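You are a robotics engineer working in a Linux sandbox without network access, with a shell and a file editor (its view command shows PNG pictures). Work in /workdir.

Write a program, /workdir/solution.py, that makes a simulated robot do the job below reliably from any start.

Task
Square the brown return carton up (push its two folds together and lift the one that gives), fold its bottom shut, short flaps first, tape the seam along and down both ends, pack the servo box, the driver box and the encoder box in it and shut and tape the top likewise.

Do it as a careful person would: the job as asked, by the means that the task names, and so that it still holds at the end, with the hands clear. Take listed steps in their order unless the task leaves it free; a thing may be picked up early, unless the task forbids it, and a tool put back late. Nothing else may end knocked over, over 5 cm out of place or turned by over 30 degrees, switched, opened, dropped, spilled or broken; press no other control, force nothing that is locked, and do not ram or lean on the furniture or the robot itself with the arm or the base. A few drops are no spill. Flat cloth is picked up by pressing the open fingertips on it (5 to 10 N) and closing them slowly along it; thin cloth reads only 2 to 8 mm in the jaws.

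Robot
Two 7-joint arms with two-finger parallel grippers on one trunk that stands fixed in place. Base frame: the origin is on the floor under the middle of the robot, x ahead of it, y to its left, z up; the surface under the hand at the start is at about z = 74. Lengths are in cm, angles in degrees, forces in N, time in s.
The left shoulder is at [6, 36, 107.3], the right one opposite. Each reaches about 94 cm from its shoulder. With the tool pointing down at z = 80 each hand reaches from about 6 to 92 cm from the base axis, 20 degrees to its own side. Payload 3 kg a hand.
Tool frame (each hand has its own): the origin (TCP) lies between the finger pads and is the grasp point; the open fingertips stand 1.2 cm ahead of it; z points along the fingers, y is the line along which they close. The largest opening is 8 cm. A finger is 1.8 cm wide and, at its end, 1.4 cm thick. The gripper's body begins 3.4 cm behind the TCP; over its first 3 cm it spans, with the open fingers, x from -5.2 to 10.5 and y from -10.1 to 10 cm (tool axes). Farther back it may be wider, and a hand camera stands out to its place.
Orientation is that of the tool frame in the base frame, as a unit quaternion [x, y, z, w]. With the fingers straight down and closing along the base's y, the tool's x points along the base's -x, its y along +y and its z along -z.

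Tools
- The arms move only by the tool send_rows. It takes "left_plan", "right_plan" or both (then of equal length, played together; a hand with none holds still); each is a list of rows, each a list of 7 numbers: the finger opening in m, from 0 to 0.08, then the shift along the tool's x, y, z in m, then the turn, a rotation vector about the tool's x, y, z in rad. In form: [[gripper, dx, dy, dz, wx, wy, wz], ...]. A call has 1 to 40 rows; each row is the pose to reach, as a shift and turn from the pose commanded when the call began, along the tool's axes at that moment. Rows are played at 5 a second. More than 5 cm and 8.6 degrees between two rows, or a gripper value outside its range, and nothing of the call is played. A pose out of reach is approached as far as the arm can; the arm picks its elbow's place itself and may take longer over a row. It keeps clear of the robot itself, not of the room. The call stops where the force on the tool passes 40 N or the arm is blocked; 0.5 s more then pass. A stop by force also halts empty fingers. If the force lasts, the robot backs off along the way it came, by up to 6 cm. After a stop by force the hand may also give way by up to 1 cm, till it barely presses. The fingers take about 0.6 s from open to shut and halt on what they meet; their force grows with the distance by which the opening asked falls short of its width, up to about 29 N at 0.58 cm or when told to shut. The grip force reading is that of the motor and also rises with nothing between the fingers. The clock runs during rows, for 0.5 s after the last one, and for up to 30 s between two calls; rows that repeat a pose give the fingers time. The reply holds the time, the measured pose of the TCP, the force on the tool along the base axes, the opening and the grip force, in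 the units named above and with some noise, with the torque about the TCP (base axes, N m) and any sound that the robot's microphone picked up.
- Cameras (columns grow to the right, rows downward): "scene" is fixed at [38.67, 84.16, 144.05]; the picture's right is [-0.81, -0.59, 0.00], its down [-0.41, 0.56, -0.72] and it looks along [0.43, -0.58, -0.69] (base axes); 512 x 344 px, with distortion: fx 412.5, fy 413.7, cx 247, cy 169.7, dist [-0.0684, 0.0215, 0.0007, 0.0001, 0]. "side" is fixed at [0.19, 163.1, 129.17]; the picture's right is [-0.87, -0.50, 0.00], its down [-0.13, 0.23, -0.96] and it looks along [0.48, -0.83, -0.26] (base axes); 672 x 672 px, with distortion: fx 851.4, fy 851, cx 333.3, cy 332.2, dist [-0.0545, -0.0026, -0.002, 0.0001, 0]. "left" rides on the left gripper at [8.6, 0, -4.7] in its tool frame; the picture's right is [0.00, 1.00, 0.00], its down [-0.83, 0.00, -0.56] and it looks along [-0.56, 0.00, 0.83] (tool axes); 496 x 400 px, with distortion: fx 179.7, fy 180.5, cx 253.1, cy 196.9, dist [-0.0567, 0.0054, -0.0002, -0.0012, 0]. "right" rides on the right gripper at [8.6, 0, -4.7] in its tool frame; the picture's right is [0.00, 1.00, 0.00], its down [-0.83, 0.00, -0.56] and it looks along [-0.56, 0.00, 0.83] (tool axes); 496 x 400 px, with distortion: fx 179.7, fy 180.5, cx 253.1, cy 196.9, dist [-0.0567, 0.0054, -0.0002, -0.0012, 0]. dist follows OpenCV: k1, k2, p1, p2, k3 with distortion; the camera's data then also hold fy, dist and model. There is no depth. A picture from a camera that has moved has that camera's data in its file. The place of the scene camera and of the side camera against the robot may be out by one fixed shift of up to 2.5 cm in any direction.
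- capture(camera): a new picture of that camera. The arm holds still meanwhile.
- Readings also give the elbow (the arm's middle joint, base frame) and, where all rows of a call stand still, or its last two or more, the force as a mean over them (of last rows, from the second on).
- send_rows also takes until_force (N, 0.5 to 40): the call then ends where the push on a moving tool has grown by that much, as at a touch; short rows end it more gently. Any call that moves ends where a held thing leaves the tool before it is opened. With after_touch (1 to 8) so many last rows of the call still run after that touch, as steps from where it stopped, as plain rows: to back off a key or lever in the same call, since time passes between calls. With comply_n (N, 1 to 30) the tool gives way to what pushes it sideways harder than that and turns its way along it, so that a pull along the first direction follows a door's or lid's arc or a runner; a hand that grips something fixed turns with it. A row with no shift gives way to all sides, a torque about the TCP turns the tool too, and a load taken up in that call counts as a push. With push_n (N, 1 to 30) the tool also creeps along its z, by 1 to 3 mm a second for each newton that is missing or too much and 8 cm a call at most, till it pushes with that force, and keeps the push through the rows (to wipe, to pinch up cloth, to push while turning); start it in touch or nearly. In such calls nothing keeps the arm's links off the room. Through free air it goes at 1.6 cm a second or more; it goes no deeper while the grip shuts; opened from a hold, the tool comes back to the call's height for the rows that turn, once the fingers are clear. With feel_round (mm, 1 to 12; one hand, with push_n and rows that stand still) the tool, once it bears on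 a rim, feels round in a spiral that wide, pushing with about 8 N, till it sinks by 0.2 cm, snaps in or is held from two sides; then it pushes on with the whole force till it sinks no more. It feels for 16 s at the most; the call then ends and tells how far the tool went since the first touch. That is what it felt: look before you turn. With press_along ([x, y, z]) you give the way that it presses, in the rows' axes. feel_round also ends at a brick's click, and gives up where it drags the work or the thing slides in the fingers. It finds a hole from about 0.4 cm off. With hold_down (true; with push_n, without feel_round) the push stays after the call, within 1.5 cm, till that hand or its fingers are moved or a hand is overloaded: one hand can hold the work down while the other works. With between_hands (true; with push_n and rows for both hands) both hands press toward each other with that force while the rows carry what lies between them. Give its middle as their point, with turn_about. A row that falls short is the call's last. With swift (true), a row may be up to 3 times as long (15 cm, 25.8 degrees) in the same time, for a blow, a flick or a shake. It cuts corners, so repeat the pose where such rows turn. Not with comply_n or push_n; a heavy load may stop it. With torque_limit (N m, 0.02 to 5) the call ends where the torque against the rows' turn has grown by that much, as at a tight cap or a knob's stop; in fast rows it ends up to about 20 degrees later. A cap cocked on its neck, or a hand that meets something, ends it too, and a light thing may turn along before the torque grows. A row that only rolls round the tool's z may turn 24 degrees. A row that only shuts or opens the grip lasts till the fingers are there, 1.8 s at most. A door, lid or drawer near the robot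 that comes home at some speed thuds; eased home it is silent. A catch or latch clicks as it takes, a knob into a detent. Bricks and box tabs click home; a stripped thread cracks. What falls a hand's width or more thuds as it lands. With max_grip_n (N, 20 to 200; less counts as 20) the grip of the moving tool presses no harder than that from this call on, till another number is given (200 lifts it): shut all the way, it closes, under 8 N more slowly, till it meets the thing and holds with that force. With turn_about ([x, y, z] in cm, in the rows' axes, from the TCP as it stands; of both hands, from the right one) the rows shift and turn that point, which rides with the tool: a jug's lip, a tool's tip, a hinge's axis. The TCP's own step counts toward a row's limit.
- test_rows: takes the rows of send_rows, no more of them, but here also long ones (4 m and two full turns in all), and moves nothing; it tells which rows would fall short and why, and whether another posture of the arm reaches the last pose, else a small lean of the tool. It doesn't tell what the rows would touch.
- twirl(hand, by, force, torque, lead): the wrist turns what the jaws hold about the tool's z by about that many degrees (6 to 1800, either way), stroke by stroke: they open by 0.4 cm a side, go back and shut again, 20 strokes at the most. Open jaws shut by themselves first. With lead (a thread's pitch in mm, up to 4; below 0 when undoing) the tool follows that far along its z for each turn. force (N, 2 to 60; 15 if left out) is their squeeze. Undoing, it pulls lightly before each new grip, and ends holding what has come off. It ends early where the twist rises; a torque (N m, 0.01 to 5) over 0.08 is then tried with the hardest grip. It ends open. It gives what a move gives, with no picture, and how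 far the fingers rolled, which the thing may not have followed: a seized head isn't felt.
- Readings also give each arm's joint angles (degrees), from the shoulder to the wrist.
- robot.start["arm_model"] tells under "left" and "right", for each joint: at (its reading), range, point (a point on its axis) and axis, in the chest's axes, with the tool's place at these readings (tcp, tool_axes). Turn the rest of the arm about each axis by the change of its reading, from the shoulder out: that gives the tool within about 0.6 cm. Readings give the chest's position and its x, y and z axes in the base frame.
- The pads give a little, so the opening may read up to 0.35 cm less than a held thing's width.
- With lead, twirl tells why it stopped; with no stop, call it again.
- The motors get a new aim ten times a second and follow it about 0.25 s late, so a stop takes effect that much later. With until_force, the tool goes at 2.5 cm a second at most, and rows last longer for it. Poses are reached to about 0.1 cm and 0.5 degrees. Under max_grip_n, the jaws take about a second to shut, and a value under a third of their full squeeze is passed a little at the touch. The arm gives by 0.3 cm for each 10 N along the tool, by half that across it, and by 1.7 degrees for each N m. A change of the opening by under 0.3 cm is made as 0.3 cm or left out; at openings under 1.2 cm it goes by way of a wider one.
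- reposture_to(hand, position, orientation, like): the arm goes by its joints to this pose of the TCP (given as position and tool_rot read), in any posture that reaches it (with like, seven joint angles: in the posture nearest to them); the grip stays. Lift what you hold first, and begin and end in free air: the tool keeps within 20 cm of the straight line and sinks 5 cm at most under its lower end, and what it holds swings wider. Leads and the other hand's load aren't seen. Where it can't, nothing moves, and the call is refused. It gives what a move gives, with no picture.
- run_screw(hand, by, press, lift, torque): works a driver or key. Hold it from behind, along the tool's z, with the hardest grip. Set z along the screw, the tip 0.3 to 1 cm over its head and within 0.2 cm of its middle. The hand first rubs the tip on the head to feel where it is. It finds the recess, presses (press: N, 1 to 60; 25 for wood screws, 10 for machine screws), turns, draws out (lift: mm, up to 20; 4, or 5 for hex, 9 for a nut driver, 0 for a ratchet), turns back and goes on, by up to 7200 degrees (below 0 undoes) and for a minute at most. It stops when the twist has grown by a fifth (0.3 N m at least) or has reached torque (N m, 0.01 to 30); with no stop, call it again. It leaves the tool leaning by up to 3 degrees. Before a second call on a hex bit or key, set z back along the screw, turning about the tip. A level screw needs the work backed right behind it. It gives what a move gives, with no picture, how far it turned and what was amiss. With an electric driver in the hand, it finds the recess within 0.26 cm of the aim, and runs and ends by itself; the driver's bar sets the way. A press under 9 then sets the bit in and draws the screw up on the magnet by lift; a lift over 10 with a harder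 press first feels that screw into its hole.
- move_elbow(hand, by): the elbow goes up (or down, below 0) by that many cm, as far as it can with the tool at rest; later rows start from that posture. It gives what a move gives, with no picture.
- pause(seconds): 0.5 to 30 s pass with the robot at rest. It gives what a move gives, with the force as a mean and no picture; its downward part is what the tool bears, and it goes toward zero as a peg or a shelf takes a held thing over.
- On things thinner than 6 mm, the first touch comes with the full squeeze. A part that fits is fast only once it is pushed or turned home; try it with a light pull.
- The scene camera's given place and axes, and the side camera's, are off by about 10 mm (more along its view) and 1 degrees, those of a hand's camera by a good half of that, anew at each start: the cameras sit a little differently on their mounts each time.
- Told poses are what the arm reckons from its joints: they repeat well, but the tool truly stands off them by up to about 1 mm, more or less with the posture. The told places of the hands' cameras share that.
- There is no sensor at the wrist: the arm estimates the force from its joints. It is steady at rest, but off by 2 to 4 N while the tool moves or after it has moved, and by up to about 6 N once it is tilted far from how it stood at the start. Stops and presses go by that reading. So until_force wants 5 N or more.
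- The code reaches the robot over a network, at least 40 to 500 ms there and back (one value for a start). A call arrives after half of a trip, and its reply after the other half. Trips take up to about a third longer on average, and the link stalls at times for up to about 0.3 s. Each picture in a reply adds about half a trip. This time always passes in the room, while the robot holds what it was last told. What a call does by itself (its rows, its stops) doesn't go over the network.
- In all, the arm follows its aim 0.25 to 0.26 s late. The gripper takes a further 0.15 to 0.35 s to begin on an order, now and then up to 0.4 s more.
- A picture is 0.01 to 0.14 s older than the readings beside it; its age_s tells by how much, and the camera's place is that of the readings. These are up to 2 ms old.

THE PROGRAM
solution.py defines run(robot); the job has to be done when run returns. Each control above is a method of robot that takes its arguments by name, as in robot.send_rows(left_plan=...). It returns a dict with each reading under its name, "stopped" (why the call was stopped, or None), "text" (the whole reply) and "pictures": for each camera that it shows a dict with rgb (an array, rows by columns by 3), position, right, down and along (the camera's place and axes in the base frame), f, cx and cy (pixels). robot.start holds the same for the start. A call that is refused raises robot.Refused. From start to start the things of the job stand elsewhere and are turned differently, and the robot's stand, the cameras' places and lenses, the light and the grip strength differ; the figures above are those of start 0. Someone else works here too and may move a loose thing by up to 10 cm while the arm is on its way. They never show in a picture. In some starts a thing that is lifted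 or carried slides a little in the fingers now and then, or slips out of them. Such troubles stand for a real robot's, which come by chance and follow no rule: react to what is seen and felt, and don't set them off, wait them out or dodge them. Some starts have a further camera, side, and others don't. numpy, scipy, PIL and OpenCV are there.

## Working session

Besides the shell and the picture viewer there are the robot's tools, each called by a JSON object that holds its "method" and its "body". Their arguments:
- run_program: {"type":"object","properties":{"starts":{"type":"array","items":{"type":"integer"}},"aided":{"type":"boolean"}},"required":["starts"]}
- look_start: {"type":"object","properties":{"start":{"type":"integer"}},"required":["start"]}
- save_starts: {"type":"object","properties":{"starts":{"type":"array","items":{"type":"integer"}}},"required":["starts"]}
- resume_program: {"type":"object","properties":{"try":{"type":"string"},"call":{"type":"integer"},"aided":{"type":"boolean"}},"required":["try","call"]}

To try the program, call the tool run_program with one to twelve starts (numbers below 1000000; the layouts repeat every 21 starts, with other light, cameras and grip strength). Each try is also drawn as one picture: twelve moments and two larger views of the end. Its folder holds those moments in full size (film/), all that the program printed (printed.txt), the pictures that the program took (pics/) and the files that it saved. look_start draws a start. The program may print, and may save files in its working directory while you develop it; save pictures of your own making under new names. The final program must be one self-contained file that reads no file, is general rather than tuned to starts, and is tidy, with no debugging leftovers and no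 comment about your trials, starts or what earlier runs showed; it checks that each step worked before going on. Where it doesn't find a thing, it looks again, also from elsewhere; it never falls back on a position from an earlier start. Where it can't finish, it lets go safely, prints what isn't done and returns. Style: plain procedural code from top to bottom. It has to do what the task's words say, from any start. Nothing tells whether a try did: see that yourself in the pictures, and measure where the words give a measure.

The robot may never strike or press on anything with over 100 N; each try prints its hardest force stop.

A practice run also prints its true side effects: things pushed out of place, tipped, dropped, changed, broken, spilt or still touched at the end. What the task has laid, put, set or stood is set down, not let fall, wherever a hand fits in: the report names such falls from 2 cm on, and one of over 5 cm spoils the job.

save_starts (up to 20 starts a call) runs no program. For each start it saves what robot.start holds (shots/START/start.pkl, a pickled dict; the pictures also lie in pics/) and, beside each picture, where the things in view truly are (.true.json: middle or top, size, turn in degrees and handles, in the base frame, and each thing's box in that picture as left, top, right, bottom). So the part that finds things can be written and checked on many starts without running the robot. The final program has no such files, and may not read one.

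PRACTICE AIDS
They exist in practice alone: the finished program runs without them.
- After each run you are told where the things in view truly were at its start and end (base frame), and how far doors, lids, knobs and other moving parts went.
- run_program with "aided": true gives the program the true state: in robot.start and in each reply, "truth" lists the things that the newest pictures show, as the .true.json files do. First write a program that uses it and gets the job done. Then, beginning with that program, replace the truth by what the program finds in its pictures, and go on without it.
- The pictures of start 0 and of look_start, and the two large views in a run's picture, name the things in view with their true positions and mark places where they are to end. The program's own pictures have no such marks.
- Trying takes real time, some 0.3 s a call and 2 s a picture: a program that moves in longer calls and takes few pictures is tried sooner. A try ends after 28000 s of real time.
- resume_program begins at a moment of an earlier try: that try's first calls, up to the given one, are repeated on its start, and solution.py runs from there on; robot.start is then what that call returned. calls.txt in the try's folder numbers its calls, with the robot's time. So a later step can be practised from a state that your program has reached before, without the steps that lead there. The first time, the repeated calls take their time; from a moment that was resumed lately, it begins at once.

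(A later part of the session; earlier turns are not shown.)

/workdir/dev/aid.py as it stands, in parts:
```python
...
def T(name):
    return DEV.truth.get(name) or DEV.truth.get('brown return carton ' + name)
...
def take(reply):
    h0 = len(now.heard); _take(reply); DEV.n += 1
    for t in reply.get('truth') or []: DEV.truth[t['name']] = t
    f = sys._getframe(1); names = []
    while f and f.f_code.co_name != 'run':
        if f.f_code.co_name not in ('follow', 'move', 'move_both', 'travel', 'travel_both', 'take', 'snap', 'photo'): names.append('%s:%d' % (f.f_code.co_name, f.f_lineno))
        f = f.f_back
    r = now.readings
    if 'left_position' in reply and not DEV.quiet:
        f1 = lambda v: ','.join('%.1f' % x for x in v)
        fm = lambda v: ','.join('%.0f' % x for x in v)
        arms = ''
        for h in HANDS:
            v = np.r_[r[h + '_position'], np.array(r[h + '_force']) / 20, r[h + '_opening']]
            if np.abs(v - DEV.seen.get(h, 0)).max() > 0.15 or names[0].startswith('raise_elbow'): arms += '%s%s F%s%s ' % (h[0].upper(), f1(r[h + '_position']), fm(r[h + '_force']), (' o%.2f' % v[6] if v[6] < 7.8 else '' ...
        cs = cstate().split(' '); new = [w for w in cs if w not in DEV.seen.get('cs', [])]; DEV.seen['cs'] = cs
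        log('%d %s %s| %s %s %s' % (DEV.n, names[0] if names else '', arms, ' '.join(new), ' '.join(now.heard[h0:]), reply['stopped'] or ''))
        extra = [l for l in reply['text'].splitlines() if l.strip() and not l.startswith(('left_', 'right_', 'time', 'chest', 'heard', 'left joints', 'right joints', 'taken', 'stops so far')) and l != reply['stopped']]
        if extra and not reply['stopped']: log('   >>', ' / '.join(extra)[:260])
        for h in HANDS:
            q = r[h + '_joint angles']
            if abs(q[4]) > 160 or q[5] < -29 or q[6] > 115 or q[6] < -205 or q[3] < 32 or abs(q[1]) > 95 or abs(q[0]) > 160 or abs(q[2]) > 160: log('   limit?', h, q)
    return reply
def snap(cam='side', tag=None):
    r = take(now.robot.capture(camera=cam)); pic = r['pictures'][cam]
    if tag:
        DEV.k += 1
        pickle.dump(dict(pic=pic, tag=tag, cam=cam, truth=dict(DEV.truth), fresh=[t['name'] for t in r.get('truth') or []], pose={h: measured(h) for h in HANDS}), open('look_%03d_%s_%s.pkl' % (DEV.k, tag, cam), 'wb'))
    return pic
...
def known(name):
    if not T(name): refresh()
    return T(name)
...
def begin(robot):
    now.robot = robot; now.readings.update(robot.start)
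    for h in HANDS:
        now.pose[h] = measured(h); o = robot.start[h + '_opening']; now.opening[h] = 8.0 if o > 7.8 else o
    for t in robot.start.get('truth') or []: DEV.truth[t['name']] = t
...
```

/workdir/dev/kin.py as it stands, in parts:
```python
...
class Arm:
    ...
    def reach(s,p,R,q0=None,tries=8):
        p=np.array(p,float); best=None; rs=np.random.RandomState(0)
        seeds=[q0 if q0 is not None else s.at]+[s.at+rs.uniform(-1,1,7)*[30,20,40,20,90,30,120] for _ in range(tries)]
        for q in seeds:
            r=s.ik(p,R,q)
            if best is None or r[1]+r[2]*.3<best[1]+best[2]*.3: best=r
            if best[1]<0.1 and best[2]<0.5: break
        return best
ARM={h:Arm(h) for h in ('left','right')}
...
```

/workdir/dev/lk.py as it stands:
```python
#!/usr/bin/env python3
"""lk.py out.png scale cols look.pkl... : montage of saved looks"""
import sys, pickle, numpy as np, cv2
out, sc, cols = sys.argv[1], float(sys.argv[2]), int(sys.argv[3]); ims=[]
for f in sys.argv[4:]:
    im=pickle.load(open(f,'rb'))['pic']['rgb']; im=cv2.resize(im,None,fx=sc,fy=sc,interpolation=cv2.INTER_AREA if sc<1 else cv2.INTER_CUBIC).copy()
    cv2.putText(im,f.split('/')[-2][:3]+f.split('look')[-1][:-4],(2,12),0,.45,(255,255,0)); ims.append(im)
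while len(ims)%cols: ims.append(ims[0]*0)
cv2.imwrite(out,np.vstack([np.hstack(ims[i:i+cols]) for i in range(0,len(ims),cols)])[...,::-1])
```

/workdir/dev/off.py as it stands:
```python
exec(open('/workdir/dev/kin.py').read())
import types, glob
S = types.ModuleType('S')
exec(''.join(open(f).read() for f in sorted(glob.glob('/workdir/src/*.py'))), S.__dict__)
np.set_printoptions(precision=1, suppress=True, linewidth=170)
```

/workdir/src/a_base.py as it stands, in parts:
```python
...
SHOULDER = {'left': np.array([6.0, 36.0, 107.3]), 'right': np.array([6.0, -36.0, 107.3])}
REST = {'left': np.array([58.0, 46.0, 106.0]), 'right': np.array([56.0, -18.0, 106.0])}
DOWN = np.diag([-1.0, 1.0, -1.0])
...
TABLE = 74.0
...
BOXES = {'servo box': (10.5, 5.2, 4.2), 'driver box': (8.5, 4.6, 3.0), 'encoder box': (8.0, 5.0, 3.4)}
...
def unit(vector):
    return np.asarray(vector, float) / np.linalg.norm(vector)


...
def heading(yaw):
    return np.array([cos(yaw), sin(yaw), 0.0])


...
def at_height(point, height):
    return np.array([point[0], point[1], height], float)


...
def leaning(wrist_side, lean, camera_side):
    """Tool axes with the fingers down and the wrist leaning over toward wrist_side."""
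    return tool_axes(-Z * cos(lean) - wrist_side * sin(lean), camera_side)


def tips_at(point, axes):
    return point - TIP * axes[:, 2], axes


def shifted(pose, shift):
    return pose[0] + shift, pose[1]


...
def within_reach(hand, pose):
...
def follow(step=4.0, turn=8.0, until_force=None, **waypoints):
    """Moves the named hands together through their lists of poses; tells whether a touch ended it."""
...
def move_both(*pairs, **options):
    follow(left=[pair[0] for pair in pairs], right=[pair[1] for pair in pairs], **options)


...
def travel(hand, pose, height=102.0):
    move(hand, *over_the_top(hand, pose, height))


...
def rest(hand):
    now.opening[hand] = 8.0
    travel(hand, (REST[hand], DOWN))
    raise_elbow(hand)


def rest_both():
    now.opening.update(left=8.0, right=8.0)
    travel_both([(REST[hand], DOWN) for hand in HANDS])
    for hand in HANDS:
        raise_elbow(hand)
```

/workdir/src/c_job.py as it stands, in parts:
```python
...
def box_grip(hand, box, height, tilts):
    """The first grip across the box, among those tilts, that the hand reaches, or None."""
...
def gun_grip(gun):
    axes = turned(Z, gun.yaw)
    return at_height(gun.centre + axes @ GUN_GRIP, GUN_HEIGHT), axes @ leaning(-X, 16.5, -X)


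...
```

View /workdir/view/a.png

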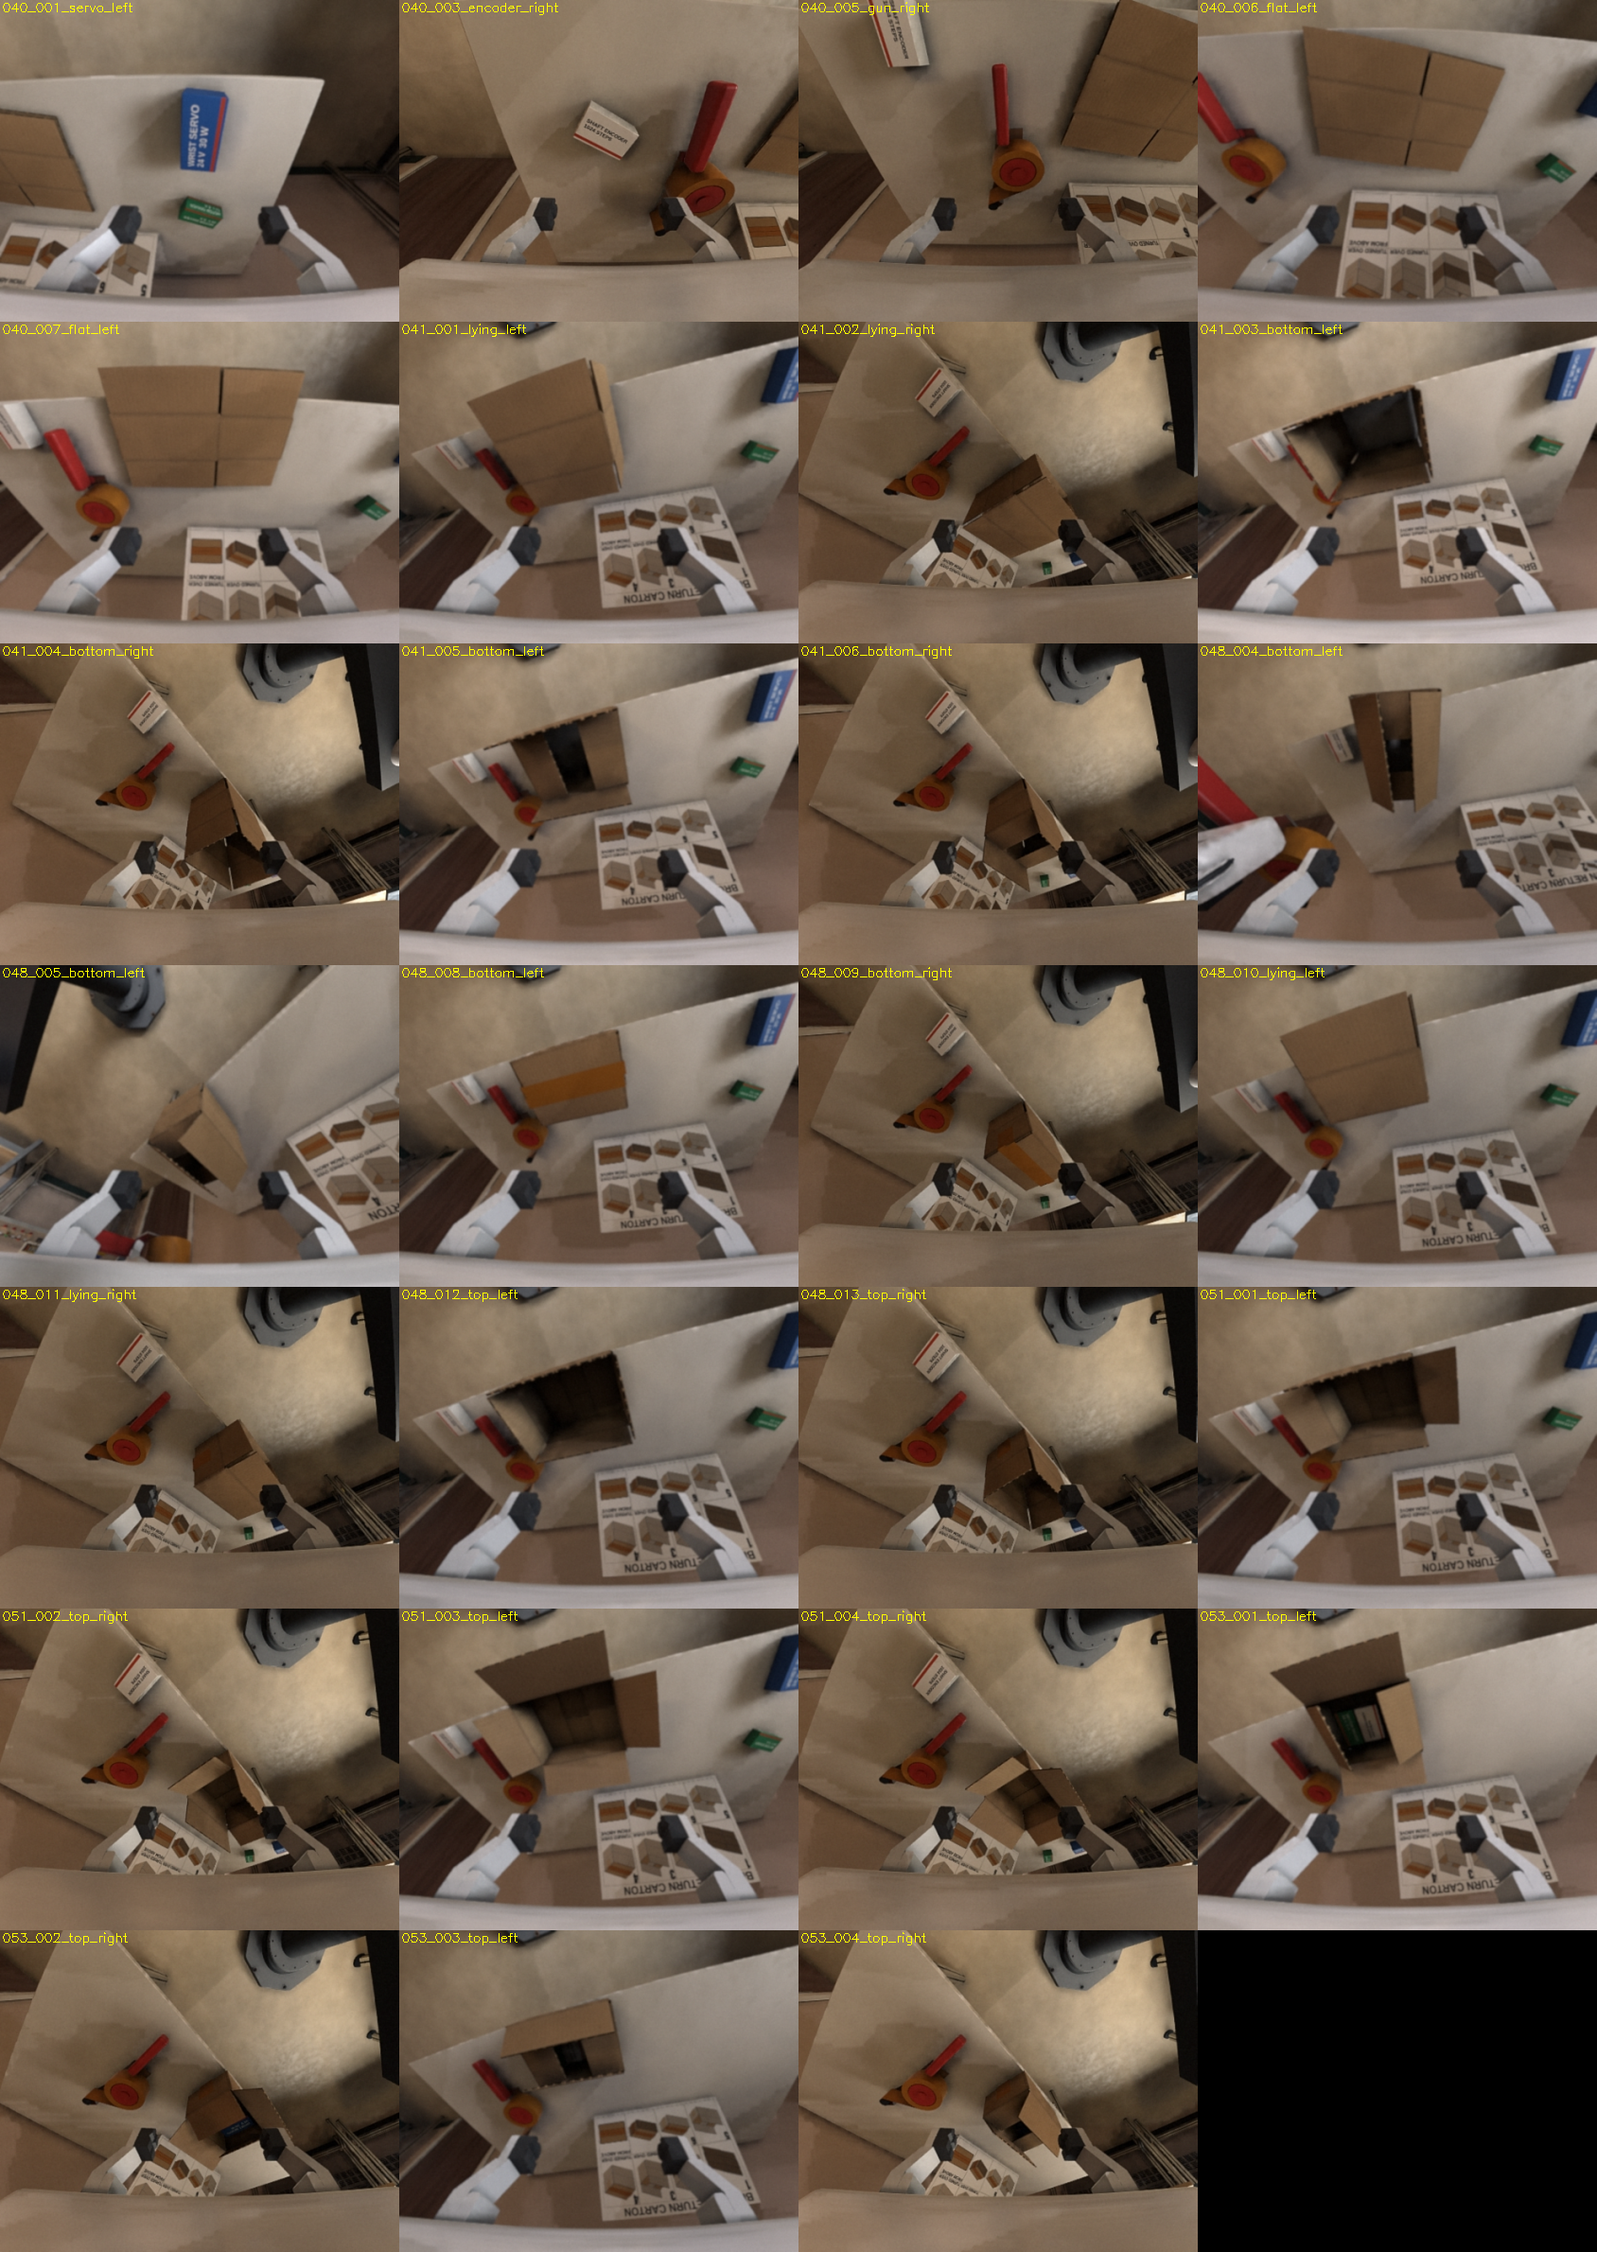

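```bash
cd /workdir; cat > src/b_look.py <<'E'


# ------------------------------------------------------------------ pictures

CAMERA = np.array([8.6, 0.0, -4.7])    # in the tool's frame
CAMERA_SLANT = 34.0
# Eye and target of the left and of the right camera. The views differ in heading and slant.
SURVEY = [
    (((50, 46, 111), (72, 46, 74)), ((50, -14, 111), (72, -10, 74))),
    (((56, 70, 108), (76, 48, 74)), ((56, 8, 108), (76, -10, 74))),
    (((74, 72, 106), (76, 48, 74)), ((64, -4, 112), (70, -2, 74))),
    (((66, 38, 112), (72, 35, 74)), ((72, -26, 106), (76, 0, 74))),
    (((54, 24, 108), (74, 48, 74)), ((56, -30, 106), (76, -4, 74))),
    (((50, 38, 102), (88, 30, 78)), ((50, -6, 102), (88, 12, 78))),
]


def looking(eye, target):
    """The pose in which a hand's camera at eye shows the target a little above the picture's middle."""
    sight = np.subtract(target, eye, dtype=float)
    back = -unit(at_height(sight, 0.0))
    axes = leaning(back, math.degrees(math.acos(-unit(sight)[2])) + 8 - CAMERA_SLANT, back)
    return eye - axes @ CAMERA, axes
E
cat > dev/s1.py <<'E'
def run(robot):
    begin(robot)
    rest_both()
    for pair in SURVEY:
        move_both([looking(*v) for v in pair])
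        snap('left', 'survey'); snap('right', 'survey')
    rest_both()
    def near(hand, c, back, up, z=TABLE + 2):
        c = at_height(c, z); d = unit(at_height(c - SHOULDER[hand], 0))
        while not within_reach(hand, looking(c - back * d + up * Z, c)): back += 1
        travel(hand, looking(c - back * d + up * Z, c), TABLE + 22)
    for name in BOXES:
        t = known(name); hand = 'left' if t['centre'][1] > 18 else 'right'
        near(hand, t['centre'], 9, 18); snap(hand, name.split()[0])
        t = T(name); g = box_grip(hand, SimpleNamespace(centre=np.array(t['centre']), yaw=t['yaw']), TABLE + 2.5, [(12, 0), (30, 0)])
        if g: travel(hand, shifted(g.pose, 7 * Z), TABLE + 14); snap(hand, name.split()[0] + 'hover')
    t = known('red tape gun')
    near('right', t['centre'], 12, 24); snap('right', 'gun')
    t = T('red tape gun')
    travel('right', shifted(gun_grip(SimpleNamespace(centre=np.array(t['centre']), yaw=t['yaw'])), 9 * Z), TABLE + 16); snap('right', 'gunhover')
    rest('right')
    t = known('brown return carton'); c = at_height(np.array(t['centre']) + 7 * heading(t['yaw']), TABLE)
    travel('left', looking(c + [-12, 0, 28], c)); snap('left', 'flat')
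    travel('left', looking(c + [-4, 16, 26], c)); snap('left', 'flat')
    travel('left', tips_at(c + 3 * Z, DOWN), TABLE + 14); travel('left', looking(c + [-12, 0, 28], c), TABLE + 14); snap('left', 'flat')
    print(' | '.join(w for l in open('log.txt') for w in l.split() if w.startswith('[')))
E
cat dev/mk; cat src/a_base.py src/b_look.py src/c_job.py dev/aid.py dev/s1.py > solution.py; python3 - <<'E'
exec(open('/workdir/dev/off.py').read())
for i,h in enumerate(('left','right')):
    q=ARM[h].reach(S.REST[h],S.DOWN)[0]
    follow(h,[S.looking(*p[i]) for p in S.SURVEY],q)
E
```

```text
#!/bin/sh
cd /workdir; cat src/a_base.py src/c_job.py dev/aid.py dev/$1.py > solution.py && python3 -c "import ast;ast.parse(open('/workdir/solution.py').read())"
0 l [ 59.  46. 107.] err 0.0 margin 50 q [-11.  -4.  -0. 124.   1.  55. -12.] elb [ 12.  37. 139.] wr [ 49.  44. 127.]
1 l [ 62.  63. 106.] err 0.0 margin 50 q [-26.  12.  -4. 106.  18.  60. -86.] elb [ 19.  43. 136.] wr [ 52.  61. 126.]
2 l [ 75.  63. 103.] err 0.0 margin 58 q [ -25.   41.    2.   64.    9.   79. -111.] elb [ 31.  47. 126.] wr [ 67.  63. 124.]
3 l [ 72.  35. 105.] err 0.0 margin 62 q [  5.  32.  -3.  74.  -5.  89. -23.] elb [ 30.  34. 130.] wr [ 69.  33. 127.]
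4 l [ 60.  31. 106.] err 0.0 margin 46 q [  9.  -4.  -0. 128. -19.  49.  70.] elb [ 12.  35. 139.] wr [ 48.  30. 125.]
5 l [ 60.  36. 103.] err 0.0 margin 28 q [ 17.  -8. -15. 146.  22.  10. -31.] elb [ 10.  37. 140.] wr [ 42.  35. 116.]
0 r [ 59. -12. 107.] err 0.0 margin 53 q [ 23.   3.   2. 116.  -2.  56.  15.] elb [ 15. -32. 138.] wr [ 49. -16. 127.]
1 r [ 63.   2. 105.] err 0.0 margin 38 q [ 45.  24. -11.  90.  -9.  64.  81.] elb [ 21. -23. 133.] wr [ 53.  -1. 125.]
2 r [ 71.  -2. 105.] err 11.8 margin 24 q [ 27.  63.   2.  30.   1. 115.  10.] elb [ 34. -21. 114.] wr [ 69.  -4. 120.]
3 r [ 73. -17. 103.] err 2.0 margin 24 q [  8.  26.   6.  89.  11.  60. -73.] elb [ 27. -32. 132.] wr [ 64. -23. 123.]
4 r [ 62. -22. 104.] err 0.0 margin 47 q [ 10.   0.   2. 127.  20.  39. -55.] elb [ 14. -34. 139.] wr [ 49. -27. 122.]
5 r [ 59.  -2. 103.] err 0.0 margin 42 q [ 31.   7.   0. 130. -20.  10.  25.] elb [ 16. -30. 138.] wr [ 44. -13. 116.]
```

```bash
cd /workdir; sed -i 's/((64, -4, 112), (70, -2, 74))/((59, -14, 109), (65, -12, 74))/; s/((72, -26, 106), (76, 0, 74))/((70, -26, 105), (75, 0, 74))/' src/b_look.py
sed -i 's#cat src/a_base.py src/c_job.py#cat src/*.py#' dev/mk dev/go; dev/mk s1; python3 - <<'E'
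exec(open('/workdir/dev/off.py').read())
for i,h in [(1,'right')]:
    q=ARM[h].reach(S.REST[h],S.DOWN)[0]
    follow(h,[S.looking(*p[i]) for p in S.SURVEY],q)
E
```

```text
0 r [ 59. -12. 107.] err 0.0 margin 53 q [ 23.   3.   2. 116.  -2.  56.  15.] elb [ 15. -32. 138.] wr [ 49. -16. 127.]
1 r [ 63.   2. 105.] err 0.0 margin 38 q [ 45.  24. -11.  90.  -9.  64.  81.] elb [ 21. -23. 133.] wr [ 53.  -1. 125.]
2 r [ 66. -12. 102.] err 0.0 margin 45 q [24. 30. -2. 82.  2. 84.  3.] elb [ 27. -27. 131.] wr [ 63. -13. 124.]
3 r [ 72. -17. 103.] err 0.0 margin 71 q [  9.  23.   5.  96.  14.  56. -72.] elb [ 26. -32. 133.] wr [ 62. -23. 122.]
4 r [ 62. -22. 104.] err 0.0 margin 47 q [ 10.   0.   1. 127.  20.  39. -55.] elb [ 14. -34. 139.] wr [ 49. -27. 122.]
5 r [ 59.  -2. 103.] err 0.0 margin 42 q [ 31.   7.   0. 130. -20.  10.  25.] elb [ 16. -30. 138.] wr [ 44. -13. 116.]
```

{"method": "run_program", "body": {"starts": [0,1,2,3], "aided": true}}

```text
start 0: the program crashed; ended at 33 s after 24 calls; force stops 0; side effects: none; picture: runs/054_start0/film.png
truly, at the start (base frame, cm): brown return carton middle [72.8, 29.0, 74.2], turned -94.0 degrees; servo box middle [73.6, 58.6, 76.1], turned 101.0 degrees; brown return carton inside top [68.8, 29.3, 81.3], turned -94.0 degrees; driver box middle [85.3, 44.8, 75.5], turned 25.0 degrees; encoder box middle [78.9, -17.8, 75.7], turned -143.0 degrees; brown return carton right bottom flap middle [63.8, 12.6, 74.4], turned to -0.0 degrees (shut 90.0, open 0.0); brown return carton back bottom flap middle [63.7, 15.7, 75.1], turned to 0.0 degrees (shut 90.0, open 0.0); brown return carton back wall middle [71.8, 15.1, 75.1], turned to 178.0 degrees (shut 90.0, open 0.0); brown return carton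 back top flap middle [79.9, 14.5, 75.1], turned to 0.0 degrees (shut 90.0, open 0.0); red tape gun middle [84.8, -1.1, 76.9], turned -6.0 degrees; brown return carton front bottom flap middle [64.7, 29.6, 74.2], turned to 0.0 degrees (shut 90.0, open 0.0); brown return carton left bottom flap middle [65.3, 32.6, 74.8], turned to 0.0 degrees (shut 90.0, open 0.0); brown return carton left wall middle [73.0, 32.0, 74.8], turned to 2.0 degrees (shut 90.0, open 0.0); brown return carton front top flap middle [80.9, 28.5, 74.2], turned to 0.0 degrees (shut 90.0, open 0.0)
truly, at the end (base frame, cm): brown return carton middle [72.8, 29.0, 74.2], turned -94.0 degrees; servo box middle [73.6, 58.6, 76.1], turned 101.0 degrees; brown return carton inside top [68.8, 29.3, 81.3], turned -94.0 degrees; driver box middle [85.3, 44.8, 75.5], turned 25.0 degrees; encoder box middle [78.9, -17.8, 75.7], turned -143.0 degrees; brown return carton left wall middle [73.0, 32.0, 74.8], turned to 2.0 degrees (shut 90.0, open 0.0); brown return carton left bottom flap middle [65.3, 32.6, 74.8], turned to 0.0 degrees (shut 90.0, open 0.0); brown return carton left top flap middle [80.7, 31.5, 74.8], turned to 0.0 degrees (shut 90.0, open 0.0); brown return carton front bottom flap middle [64.7, 29.6, 74.2], turned to 0.0 degrees (shut 90.0, open 0.0); brown return carton front top flap middle [80.9, 28.5, 74.2], turned to 0.0 degrees (shut 90.0, open 0.0); carton leaflet middle [110.5, 35.2, 87.3], turned -101.0 degrees; brown return carton back wall middle [71.8, 15.1, 75.1], turned to 178.0 degrees (shut 90.0, open 0.0); brown return carton right bottom flap middle [63.8, 12.6, 74.4], turned to -0.0 degrees (shut 90.0, open 0.0); brown return carton back bottom flap middle [63.7, 15.7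, 75.1], turned to 0.0 degrees (shut 90.0, open 0.0)
truly, parts that move: brown return carton right bottom flap turns from 90 (shut) to 0 (open) degrees: -0 at the start, -0 to -0 on the way, -0 at the end; brown return carton back bottom flap turns from 90 (shut) to 0 (open) degrees: 0 at the start, 0 to 0 on the way, 0 at the end; brown return carton back wall turns from 90 (shut) to 0 (open) degrees: 178 at the start, 178 to 178 on the way, 178 at the end; brown return carton back top flap turns from 90 (shut) to 0 (open) degrees: 0 at the start, 0 to 0 on the way, 0 at the end; brown return carton front bottom flap turns from 90 (shut) to 0 (open) degrees: 0 at the start, 0 to 0 on the way, 0 at the end; brown return carton left bottom flap turns from 90 (shut) to 0 (open) degrees: 0 at the start, 0 to 0 on the way, 0 at the end; brown return carton left wall turns from 90 (shut) to 0 (open) degrees: 2 at the start, 2 to 2 on the way, 2 at the end; brown return carton front top flap turns from 90 (shut) to 0 (open) degrees: 0 at the start, 0 to 0 on the way, 0 at the end
Traceback (most recent call last):
  File "solution.py", line 867, in run
    if g: travel(hand, shifted(g.pose, 7 * Z), TABLE + 14); snap(hand, name.split()[0] + 'hover')
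          ~~~~~~^^^^^^^^^^^^^^^^^^^^^^^^^^^^^^^^^^^^^^^^^^
  File "solution.py", line 195, in travel
    move(hand, *over_the_top(hand, pose, height))
    ~~~~^^^^^^^^^^^^^^^^^^^^^^^^^^^^^^^^^^^^^^^^^
  File "solution.py", line 171, in move
    return follow(**{hand: poses}, **options)
  File "solution.py", line 160, in follow
    stopped = take(now.robot.send_rows(**plans, **options))['stopped']
              ~~~~^^^^^^^^^^^^^^^^^^^^^^^^^^^^^^^^^^^^^^^^^
  File "solution.py", line 783, in take
    if np.abs(v - DEV.seen.get(h, 0)).max() > 0.15 or names[0].startswith('raise_elbow'): arms += '%s%s F%s%s ' % (h[0].upper(), f1(r[h + '_position']), fm(r[h + '_force']), (' o%.2f' % v[6] if v[6] < 7.8 else '') + (' q%s' % fm(r[h + '_joint angles'][:3]) if abs(r[h + '_joint angles'][2]) > 20 else '')); DEV.seen[h] = v
                                                      ~~~~~^^^
IndexError: list index out of range

start 1: the program crashed; ended at 35 s after 24 calls; force stops 0; side effects: none; picture: runs/054_start1/film.png
truly, at the start (base frame, cm): brown return carton middle [70.4, 29.5, 74.2], turned -63.0 degrees; servo box middle [86.6, 49.8, 76.1], turned -163.0 degrees; brown return carton inside top [66.8, 27.7, 81.3], turned -63.0 degrees; driver box middle [71.5, 61.8, 75.5], turned -99.0 degrees; encoder box middle [79.6, -26.6, 75.7], turned -167.0 degrees; brown return carton back bottom flap middle [69.5, 13.3, 75.1], turned to 0.0 degrees (shut 90.0, open 0.0); brown return carton right bottom flap middle [71.2, 10.8, 74.4], turned to -0.0 degrees (shut 90.0, open 0.0); red tape gun middle [78.5, -5.7, 76.9], turned -2.0 degrees; brown return carton back wall middle [76.7, 17.0, 75.1], turned to 178.0 degrees (shut 90.0, open 0.0); brown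 return carton right wall middle [78.1, 14.3, 74.4], turned to 2.0 degrees (shut 90.0, open 0.0); brown return carton left bottom flap middle [62.1, 28.6, 74.8], turned to 0.0 degrees (shut 90.0, open 0.0); brown return carton front bottom flap middle [63.1, 25.8, 74.2], turned to 0.0 degrees (shut 90.0, open 0.0); brown return carton right top flap middle [85.0, 17.8, 74.4], turned to -0.0 degrees (shut 90.0, open 0.0); brown return carton back top flap middle [84.0, 20.7, 75.1], turned to 0.0 degrees (shut 90.0, open 0.0); brown return carton left wall middle [69.0, 32.2, 74.8], turned to 2.0 degrees (shut 90.0, open 0.0)
truly, at the end (base frame, cm): brown return carton middle [70.4, 29.5, 74.2], turned -63.0 degrees; servo box middle [86.6, 49.8, 76.1], turned -163.0 degrees; brown return carton inside top [66.8, 27.7, 81.3], turned -63.0 degrees; driver box middle [71.5, 61.8, 75.5], turned -99.0 degrees; encoder box middle [79.6, -26.6, 75.7], turned -167.0 degrees; brown return carton left top flap middle [75.9, 35.7, 74.8], turned to 0.0 degrees (shut 90.0, open 0.0); brown return carton front top flap middle [77.6, 33.2, 74.2], turned to 0.0 degrees (shut 90.0, open 0.0); brown return carton left wall middle [69.0, 32.2, 74.8], turned to 2.0 degrees (shut 90.0, open 0.0); brown return carton back top flap middle [84.0, 20.7, 75.1], turned to 0.0 degrees (shut 90.0, open 0.0); carton leaflet middle [110.3, 25.7, 87.3], turned -84.0 degrees; brown return carton right top flap middle [85.0, 17.8, 74.4], turned to -0.0 degrees (shut 90.0, open 0.0); brown return carton left bottom flap middle [62.1, 28.6, 74.8], turned to 0.0 degrees (shut 90.0, open 0.0); brown return carton front bottom flap middle [63.1, 25.8, 74.2], turned to 0.0 degrees (shut 90.0, open 0.0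); brown return carton back wall middle [76.7, 17.0, 75.1], turned to 178.0 degrees (shut 90.0, open 0.0); brown return carton right wall middle [78.1, 14.3, 74.4], turned to 2.0 degrees (shut 90.0, open 0.0); red tape gun middle [78.5, -5.7, 76.9], turned -2.0 degrees
truly, parts that move: brown return carton back bottom flap turns from 90 (shut) to 0 (open) degrees: 0 at the start, 0 to 0 on the way, 0 at the end; brown return carton right bottom flap turns from 90 (shut) to 0 (open) degrees: -0 at the start, -0 to -0 on the way, -0 at the end; brown return carton back wall turns from 90 (shut) to 0 (open) degrees: 178 at the start, 178 to 178 on the way, 178 at the end; brown return carton right wall turns from 90 (shut) to 0 (open) degrees: 2 at the start, 2 to 2 on the way, 2 at the end; brown return carton left bottom flap turns from 90 (shut) to 0 (open) degrees: 0 at the start, 0 to 0 on the way, 0 at the end; brown return carton front bottom flap turns from 90 (shut) to 0 (open) degrees: 0 at the start, 0 to 0 on the way, 0 at the end; brown return carton right top flap turns from 90 (shut) to 0 (open) degrees: -0 at the start, -0 to -0 on the way, -0 at the end; brown return carton back top flap turns from 90 (shut) to 0 (open) degrees: 0 at the start, 0 to 0 on the way, 0 at the end
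Traceback (most recent call last):
  File "solution.py", line 867, in run
    if g: travel(hand, shifted(g.pose, 7 * Z), TABLE + 14); snap(hand, name.split()[0] + 'hover')
          ~~~~~~^^^^^^^^^^^^^^^^^^^^^^^^^^^^^^^^^^^^^^^^^^
  File "solution.py", line 195, in travel
    move(hand, *over_the_top(hand, pose, height))
    ~~~~^^^^^^^^^^^^^^^^^^^^^^^^^^^^^^^^^^^^^^^^^
  File "solution.py", line 171, in move
    return follow(**{hand: poses}, **options)
  File "solution.py", line 160, in follow
    stopped = take(now.robot.send_rows(**plans, **options))['stopped']
              ~~~~^^^^^^^^^^^^^^^^^^^^^^^^^^^^^^^^^^^^^^^^^
  File "solution.py", line 783, in take
    if np.abs(v - DEV.seen.get(h, 0)).max() > 0.15 or names[0].startswith('raise_elbow'): arms += '%s%s F%s%s ' % (h[0].upper(), f1(r[h + '_position']), fm(r[h + '_force']), (' o%.2f' % v[6] if v[6] < 7.8 else '') + (' q%s' % fm(r[h + '_joint angles'][:3]) if abs(r[h + '_joint angles'][2]) > 20 else '')); DEV.seen[h] = v
                                                      ~~~~~^^^
IndexError: list index out of range

start 2: the program crashed; ended at 33 s after 24 calls; force stops 0; side effects: none; picture: runs/054_start2/film.png
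truly, at the start (base frame, cm): brown return carton middle [74.2, 39.1, 74.2], turned -84.0 degrees; servo box middle [74.1, 72.5, 76.1], turned 40.0 degrees; brown return carton inside top [70.3, 38.7, 81.3], turned -84.0 degrees; driver box middle [78.6, 60.9, 75.5], turned -18.0 degrees; encoder box middle [62.2, -16.1, 75.7], turned 139.0 degrees; brown return carton right bottom flap middle [68.3, 21.4, 74.4], turned to -0.0 degrees (shut 90.0, open 0.0); brown return carton back bottom flap middle [67.6, 24.3, 75.1], turned to 0.0 degrees (shut 90.0, open 0.0); red tape gun middle [75.2, 2.4, 76.9], turned 2.0 degrees; brown return carton back wall middle [75.7, 25.2, 75.1], turned to 178.0 degrees (shut 90.0, open 0.0); brown return carton left bottom flap middle [66.2, 41.3, 74.8], turned to 0.0 degrees (shut 90.0, open 0.0); brown return carton front bottom flap middle [66.1, 38.2, 74.2], turned to 0.0 degrees (shut 90.0, open 0.0)
truly, at the end (base frame, cm): brown return carton middle [74.2, 39.1, 74.2], turned -84.0 degrees; servo box middle [74.1, 72.5, 76.1], turned 40.0 degrees; brown return carton inside top [70.3, 38.7, 81.3], turned -84.0 degrees; driver box middle [78.6, 60.9, 75.5], turned -18.0 degrees; encoder box middle [62.2, -16.1, 75.7], turned 139.0 degrees; brown return carton left wall middle [73.9, 42.1, 74.8], turned to 2.0 degrees (shut 90.0, open 0.0); brown return carton left top flap middle [81.6, 42.9, 74.8], turned to 0.0 degrees (shut 90.0, open 0.0); brown return carton left bottom flap middle [66.2, 41.3, 74.8], turned to 0.0 degrees (shut 90.0, open 0.0); brown return carton front top flap middle [82.3, 40.0, 74.2], turned to 0.0 degrees (shut 90.0, open 0.0); brown return carton front bottom flap middle [66.1, 38.2,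 74.2], turned to 0.0 degrees (shut 90.0, open 0.0); red tape gun middle [75.2, 2.4, 76.9], turned 2.0 degrees
truly, parts that move: brown return carton right bottom flap turns from 90 (shut) to 0 (open) degrees: -0 at the start, -0 to -0 on the way, -0 at the end; brown return carton back bottom flap turns from 90 (shut) to 0 (open) degrees: 0 at the start, 0 to 0 on the way, 0 at the end; brown return carton back wall turns from 90 (shut) to 0 (open) degrees: 178 at the start, 178 to 178 on the way, 178 at the end; brown return carton left bottom flap turns from 90 (shut) to 0 (open) degrees: 0 at the start, 0 to 0 on the way, 0 at the end; brown return carton front bottom flap turns from 90 (shut) to 0 (open) degrees: 0 at the start, 0 to 0 on the way, 0 at the end; brown return carton left wall turns from 90 (shut) to 0 (open) degrees: 2 at the start, 2 to 2 on the way, 2 at the end; brown return carton left top flap turns from 90 (shut) to 0 (open) degrees: 0 at the start, 0 to 0 on the way, 0 at the end; brown return carton front top flap turns from 90 (shut) to 0 (open) degrees: 0 at the start, 0 to 0 on the way, 0 at the end
Traceback (most recent call last):
  File "solution.py", line 867, in run
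    if g: travel(hand, shifted(g.pose, 7 * Z), TABLE + 14); snap(hand, name.split()[0] + 'hover')
          ~~~~~~^^^^^^^^^^^^^^^^^^^^^^^^^^^^^^^^^^^^^^^^^^
  File "solution.py", line 195, in travel
    move(hand, *over_the_top(hand, pose, height))
    ~~~~^^^^^^^^^^^^^^^^^^^^^^^^^^^^^^^^^^^^^^^^^
  File "solution.py", line 171, in move
    return follow(**{hand: poses}, **options)
  File "solution.py", line 160, in follow
    stopped = take(now.robot.send_rows(**plans, **options))['stopped']
              ~~~~^^^^^^^^^^^^^^^^^^^^^^^^^^^^^^^^^^^^^^^^^
  File "solution.py", line 783, in take
    if np.abs(v - DEV.seen.get(h, 0)).max() > 0.15 or names[0].startswith('raise_elbow'): arms += '%s%s F%s%s ' % (h[0].upper(), f1(r[h + '_position']), fm(r[h + '_force']), (' o%.2f' % v[6] if v[6] < 7.8 else '') + (' q%s' % fm(r[h + '_joint angles'][:3]) if abs(r[h + '_joint angles'][2]) > 20 else '')); DEV.seen[h] = v
                                                      ~~~~~^^^
IndexError: list index out of range

start 3: the program crashed; ended at 38 s after 27 calls; force stops 0; side effects: none; picture: runs/054_start3/film.png
truly, at the start (base frame, cm): brown return carton middle [76.3, 31.4, 74.2], turned -100.0 degrees; servo box middle [84.7, 63.9, 76.1], turned -99.0 degrees; brown return carton inside top [72.4, 32.1, 81.3], turned -100.0 degrees; driver box middle [65.4, 50.8, 75.5], turned 36.0 degrees; encoder box middle [81.5, -23.2, 75.7], turned -162.0 degrees; red tape gun middle [76.4, -4.1, 76.9], turned 18.0 degrees; brown return carton right bottom flap middle [65.9, 15.9, 74.4], turned to -0.0 degrees (shut 90.0, open 0.0); brown return carton back bottom flap middle [66.0, 19.0, 75.1], turned to 0.0 degrees (shut 90.0, open 0.0); brown return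 carton right wall middle [73.5, 14.6, 74.4], turned to 2.0 degrees (shut 90.0, open 0.0); brown return carton back wall middle [74.0, 17.6, 75.1], turned to 178.0 degrees (shut 90.0, open 0.0); brown return carton back top flap middle [82.0, 16.3, 75.1], turned to 0.0 degrees (shut 90.0, open 0.0)
truly, at the end (base frame, cm): brown return carton middle [76.3, 31.4, 74.2], turned -100.0 degrees; servo box middle [84.7, 63.9, 76.1], turned -99.0 degrees; brown return carton inside top [72.4, 32.1, 81.3], turned -100.0 degrees; driver box middle [65.4, 50.8, 75.5], turned 36.0 degrees; encoder box middle [81.5, -23.2, 75.7], turned -162.0 degrees; brown return carton left bottom flap middle [69.2, 35.7, 74.8], turned to 0.0 degrees (shut 90.0, open 0.0); brown return carton front bottom flap middle [68.3, 32.8, 74.2], turned to 0.0 degrees (shut 90.0, open 0.0); brown return carton left wall middle [76.8, 34.4, 74.8], turned to 2.0 degrees (shut 90.0, open 0.0); brown return carton left top flap middle [84.5, 33.1, 74.8], turned to 0.0 degrees (shut 90.0, open 0.0); brown return carton front top flap middle [84.4, 30.1, 74.2], turned to 0.0 degrees (shut 90.0, open 0.0); brown return carton back bottom flap middle [66.0, 19.0, 75.1], turned to 0.0 degrees (shut 90.0, open 0.0); brown return carton back wall middle [74.0, 17.6, 75.1], turned to 178.0 degrees (shut 90.0, open 0.0); brown return carton right bottom flap middle [65.9, 15.9, 74.4], turned to -0.0 degrees (shut 90.0, open 0.0); brown return carton right wall middle [73.5, 14.6, 74.4], turned to 2.0 degrees (shut 90.0, open 0.0); brown return carton back top flap middle [82.0, 16.3, 75.1], turned to 0.0 degrees (shut 90.0, open 0.0); red tape gun middle [76.4, -4.1, 76.9], turned 18.0 degrees
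truly, parts that move: brown return carton right bottom flap turns from 90 (shut) to 0 (open) degrees: -0 at the start, -0 to -0 on the way, -0 at the end; brown return carton back bottom flap turns from 90 (shut) to 0 (open) degrees: 0 at the start, 0 to 0 on the way, 0 at the end; brown return carton right wall turns from 90 (shut) to 0 (open) degrees: 2 at the start, 2 to 2 on the way, 2 at the end; brown return carton back wall turns from 90 (shut) to 0 (open) degrees: 178 at the start, 178 to 178 on the way, 178 at the end; brown return carton back top flap turns from 90 (shut) to 0 (open) degrees: 0 at the start, 0 to 0 on the way, 0 at the end; brown return carton left bottom flap turns from 90 (shut) to 0 (open) degrees: 0 at the start, 0 to 0 on the way, 0 at the end; brown return carton front bottom flap turns from 90 (shut) to 0 (open) degrees: 0 at the start, 0 to 0 on the way, 0 at the end; brown return carton left wall turns from 90 (shut) to 0 (open) degrees: 2 at the start, 2 to 2 on the way, 2 at the end
Traceback (most recent call last):
  File "solution.py", line 867, in run
    if g: travel(hand, shifted(g.pose, 7 * Z), TABLE + 14); snap(hand, name.split()[0] + 'hover')
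          ~~~~~~^^^^^^^^^^^^^^^^^^^^^^^^^^^^^^^^^^^^^^^^^^
  File "solution.py", line 195, in travel
    move(hand, *over_the_top(hand, pose, height))
    ~~~~^^^^^^^^^^^^^^^^^^^^^^^^^^^^^^^^^^^^^^^^^
  File "solution.py", line 171, in move
    return follow(**{hand: poses}, **options)
  File "solution.py", line 160, in follow
    stopped = take(now.robot.send_rows(**plans, **options))['stopped']
              ~~~~^^^^^^^^^^^^^^^^^^^^^^^^^^^^^^^^^^^^^^^^^
  File "solution.py", line 783, in take
    if np.abs(v - DEV.seen.get(h, 0)).max() > 0.15 or names[0].startswith('raise_elbow'): arms += '%s%s F%s%s ' % (h[0].upper(), f1(r[h + '_position']), fm(r[h + '_force']), (' o%.2f' % v[6] if v[6] < 7.8 else '') + (' q%s' % fm(r[h + '_joint angles'][:3]) if abs(r[h + '_joint angles'][2]) > 20 else '')); DEV.seen[h] = v
                                                      ~~~~~^^^
IndexError: list index out of range
```

```bash
cd /workdir; sed -i "s/f = sys._getframe(1); names = \[\]/f = sys._getframe(1); names = []/; s/or names\[0\].startswith('raise_elbow')/or ''.join(names).startswith('raise_elbow')/" dev/aid.py; python3 dev/lk.py view/a.png 0.75 4 runs/054_start1/look_0*.pkl | head -3
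```

```text
(no output)
```

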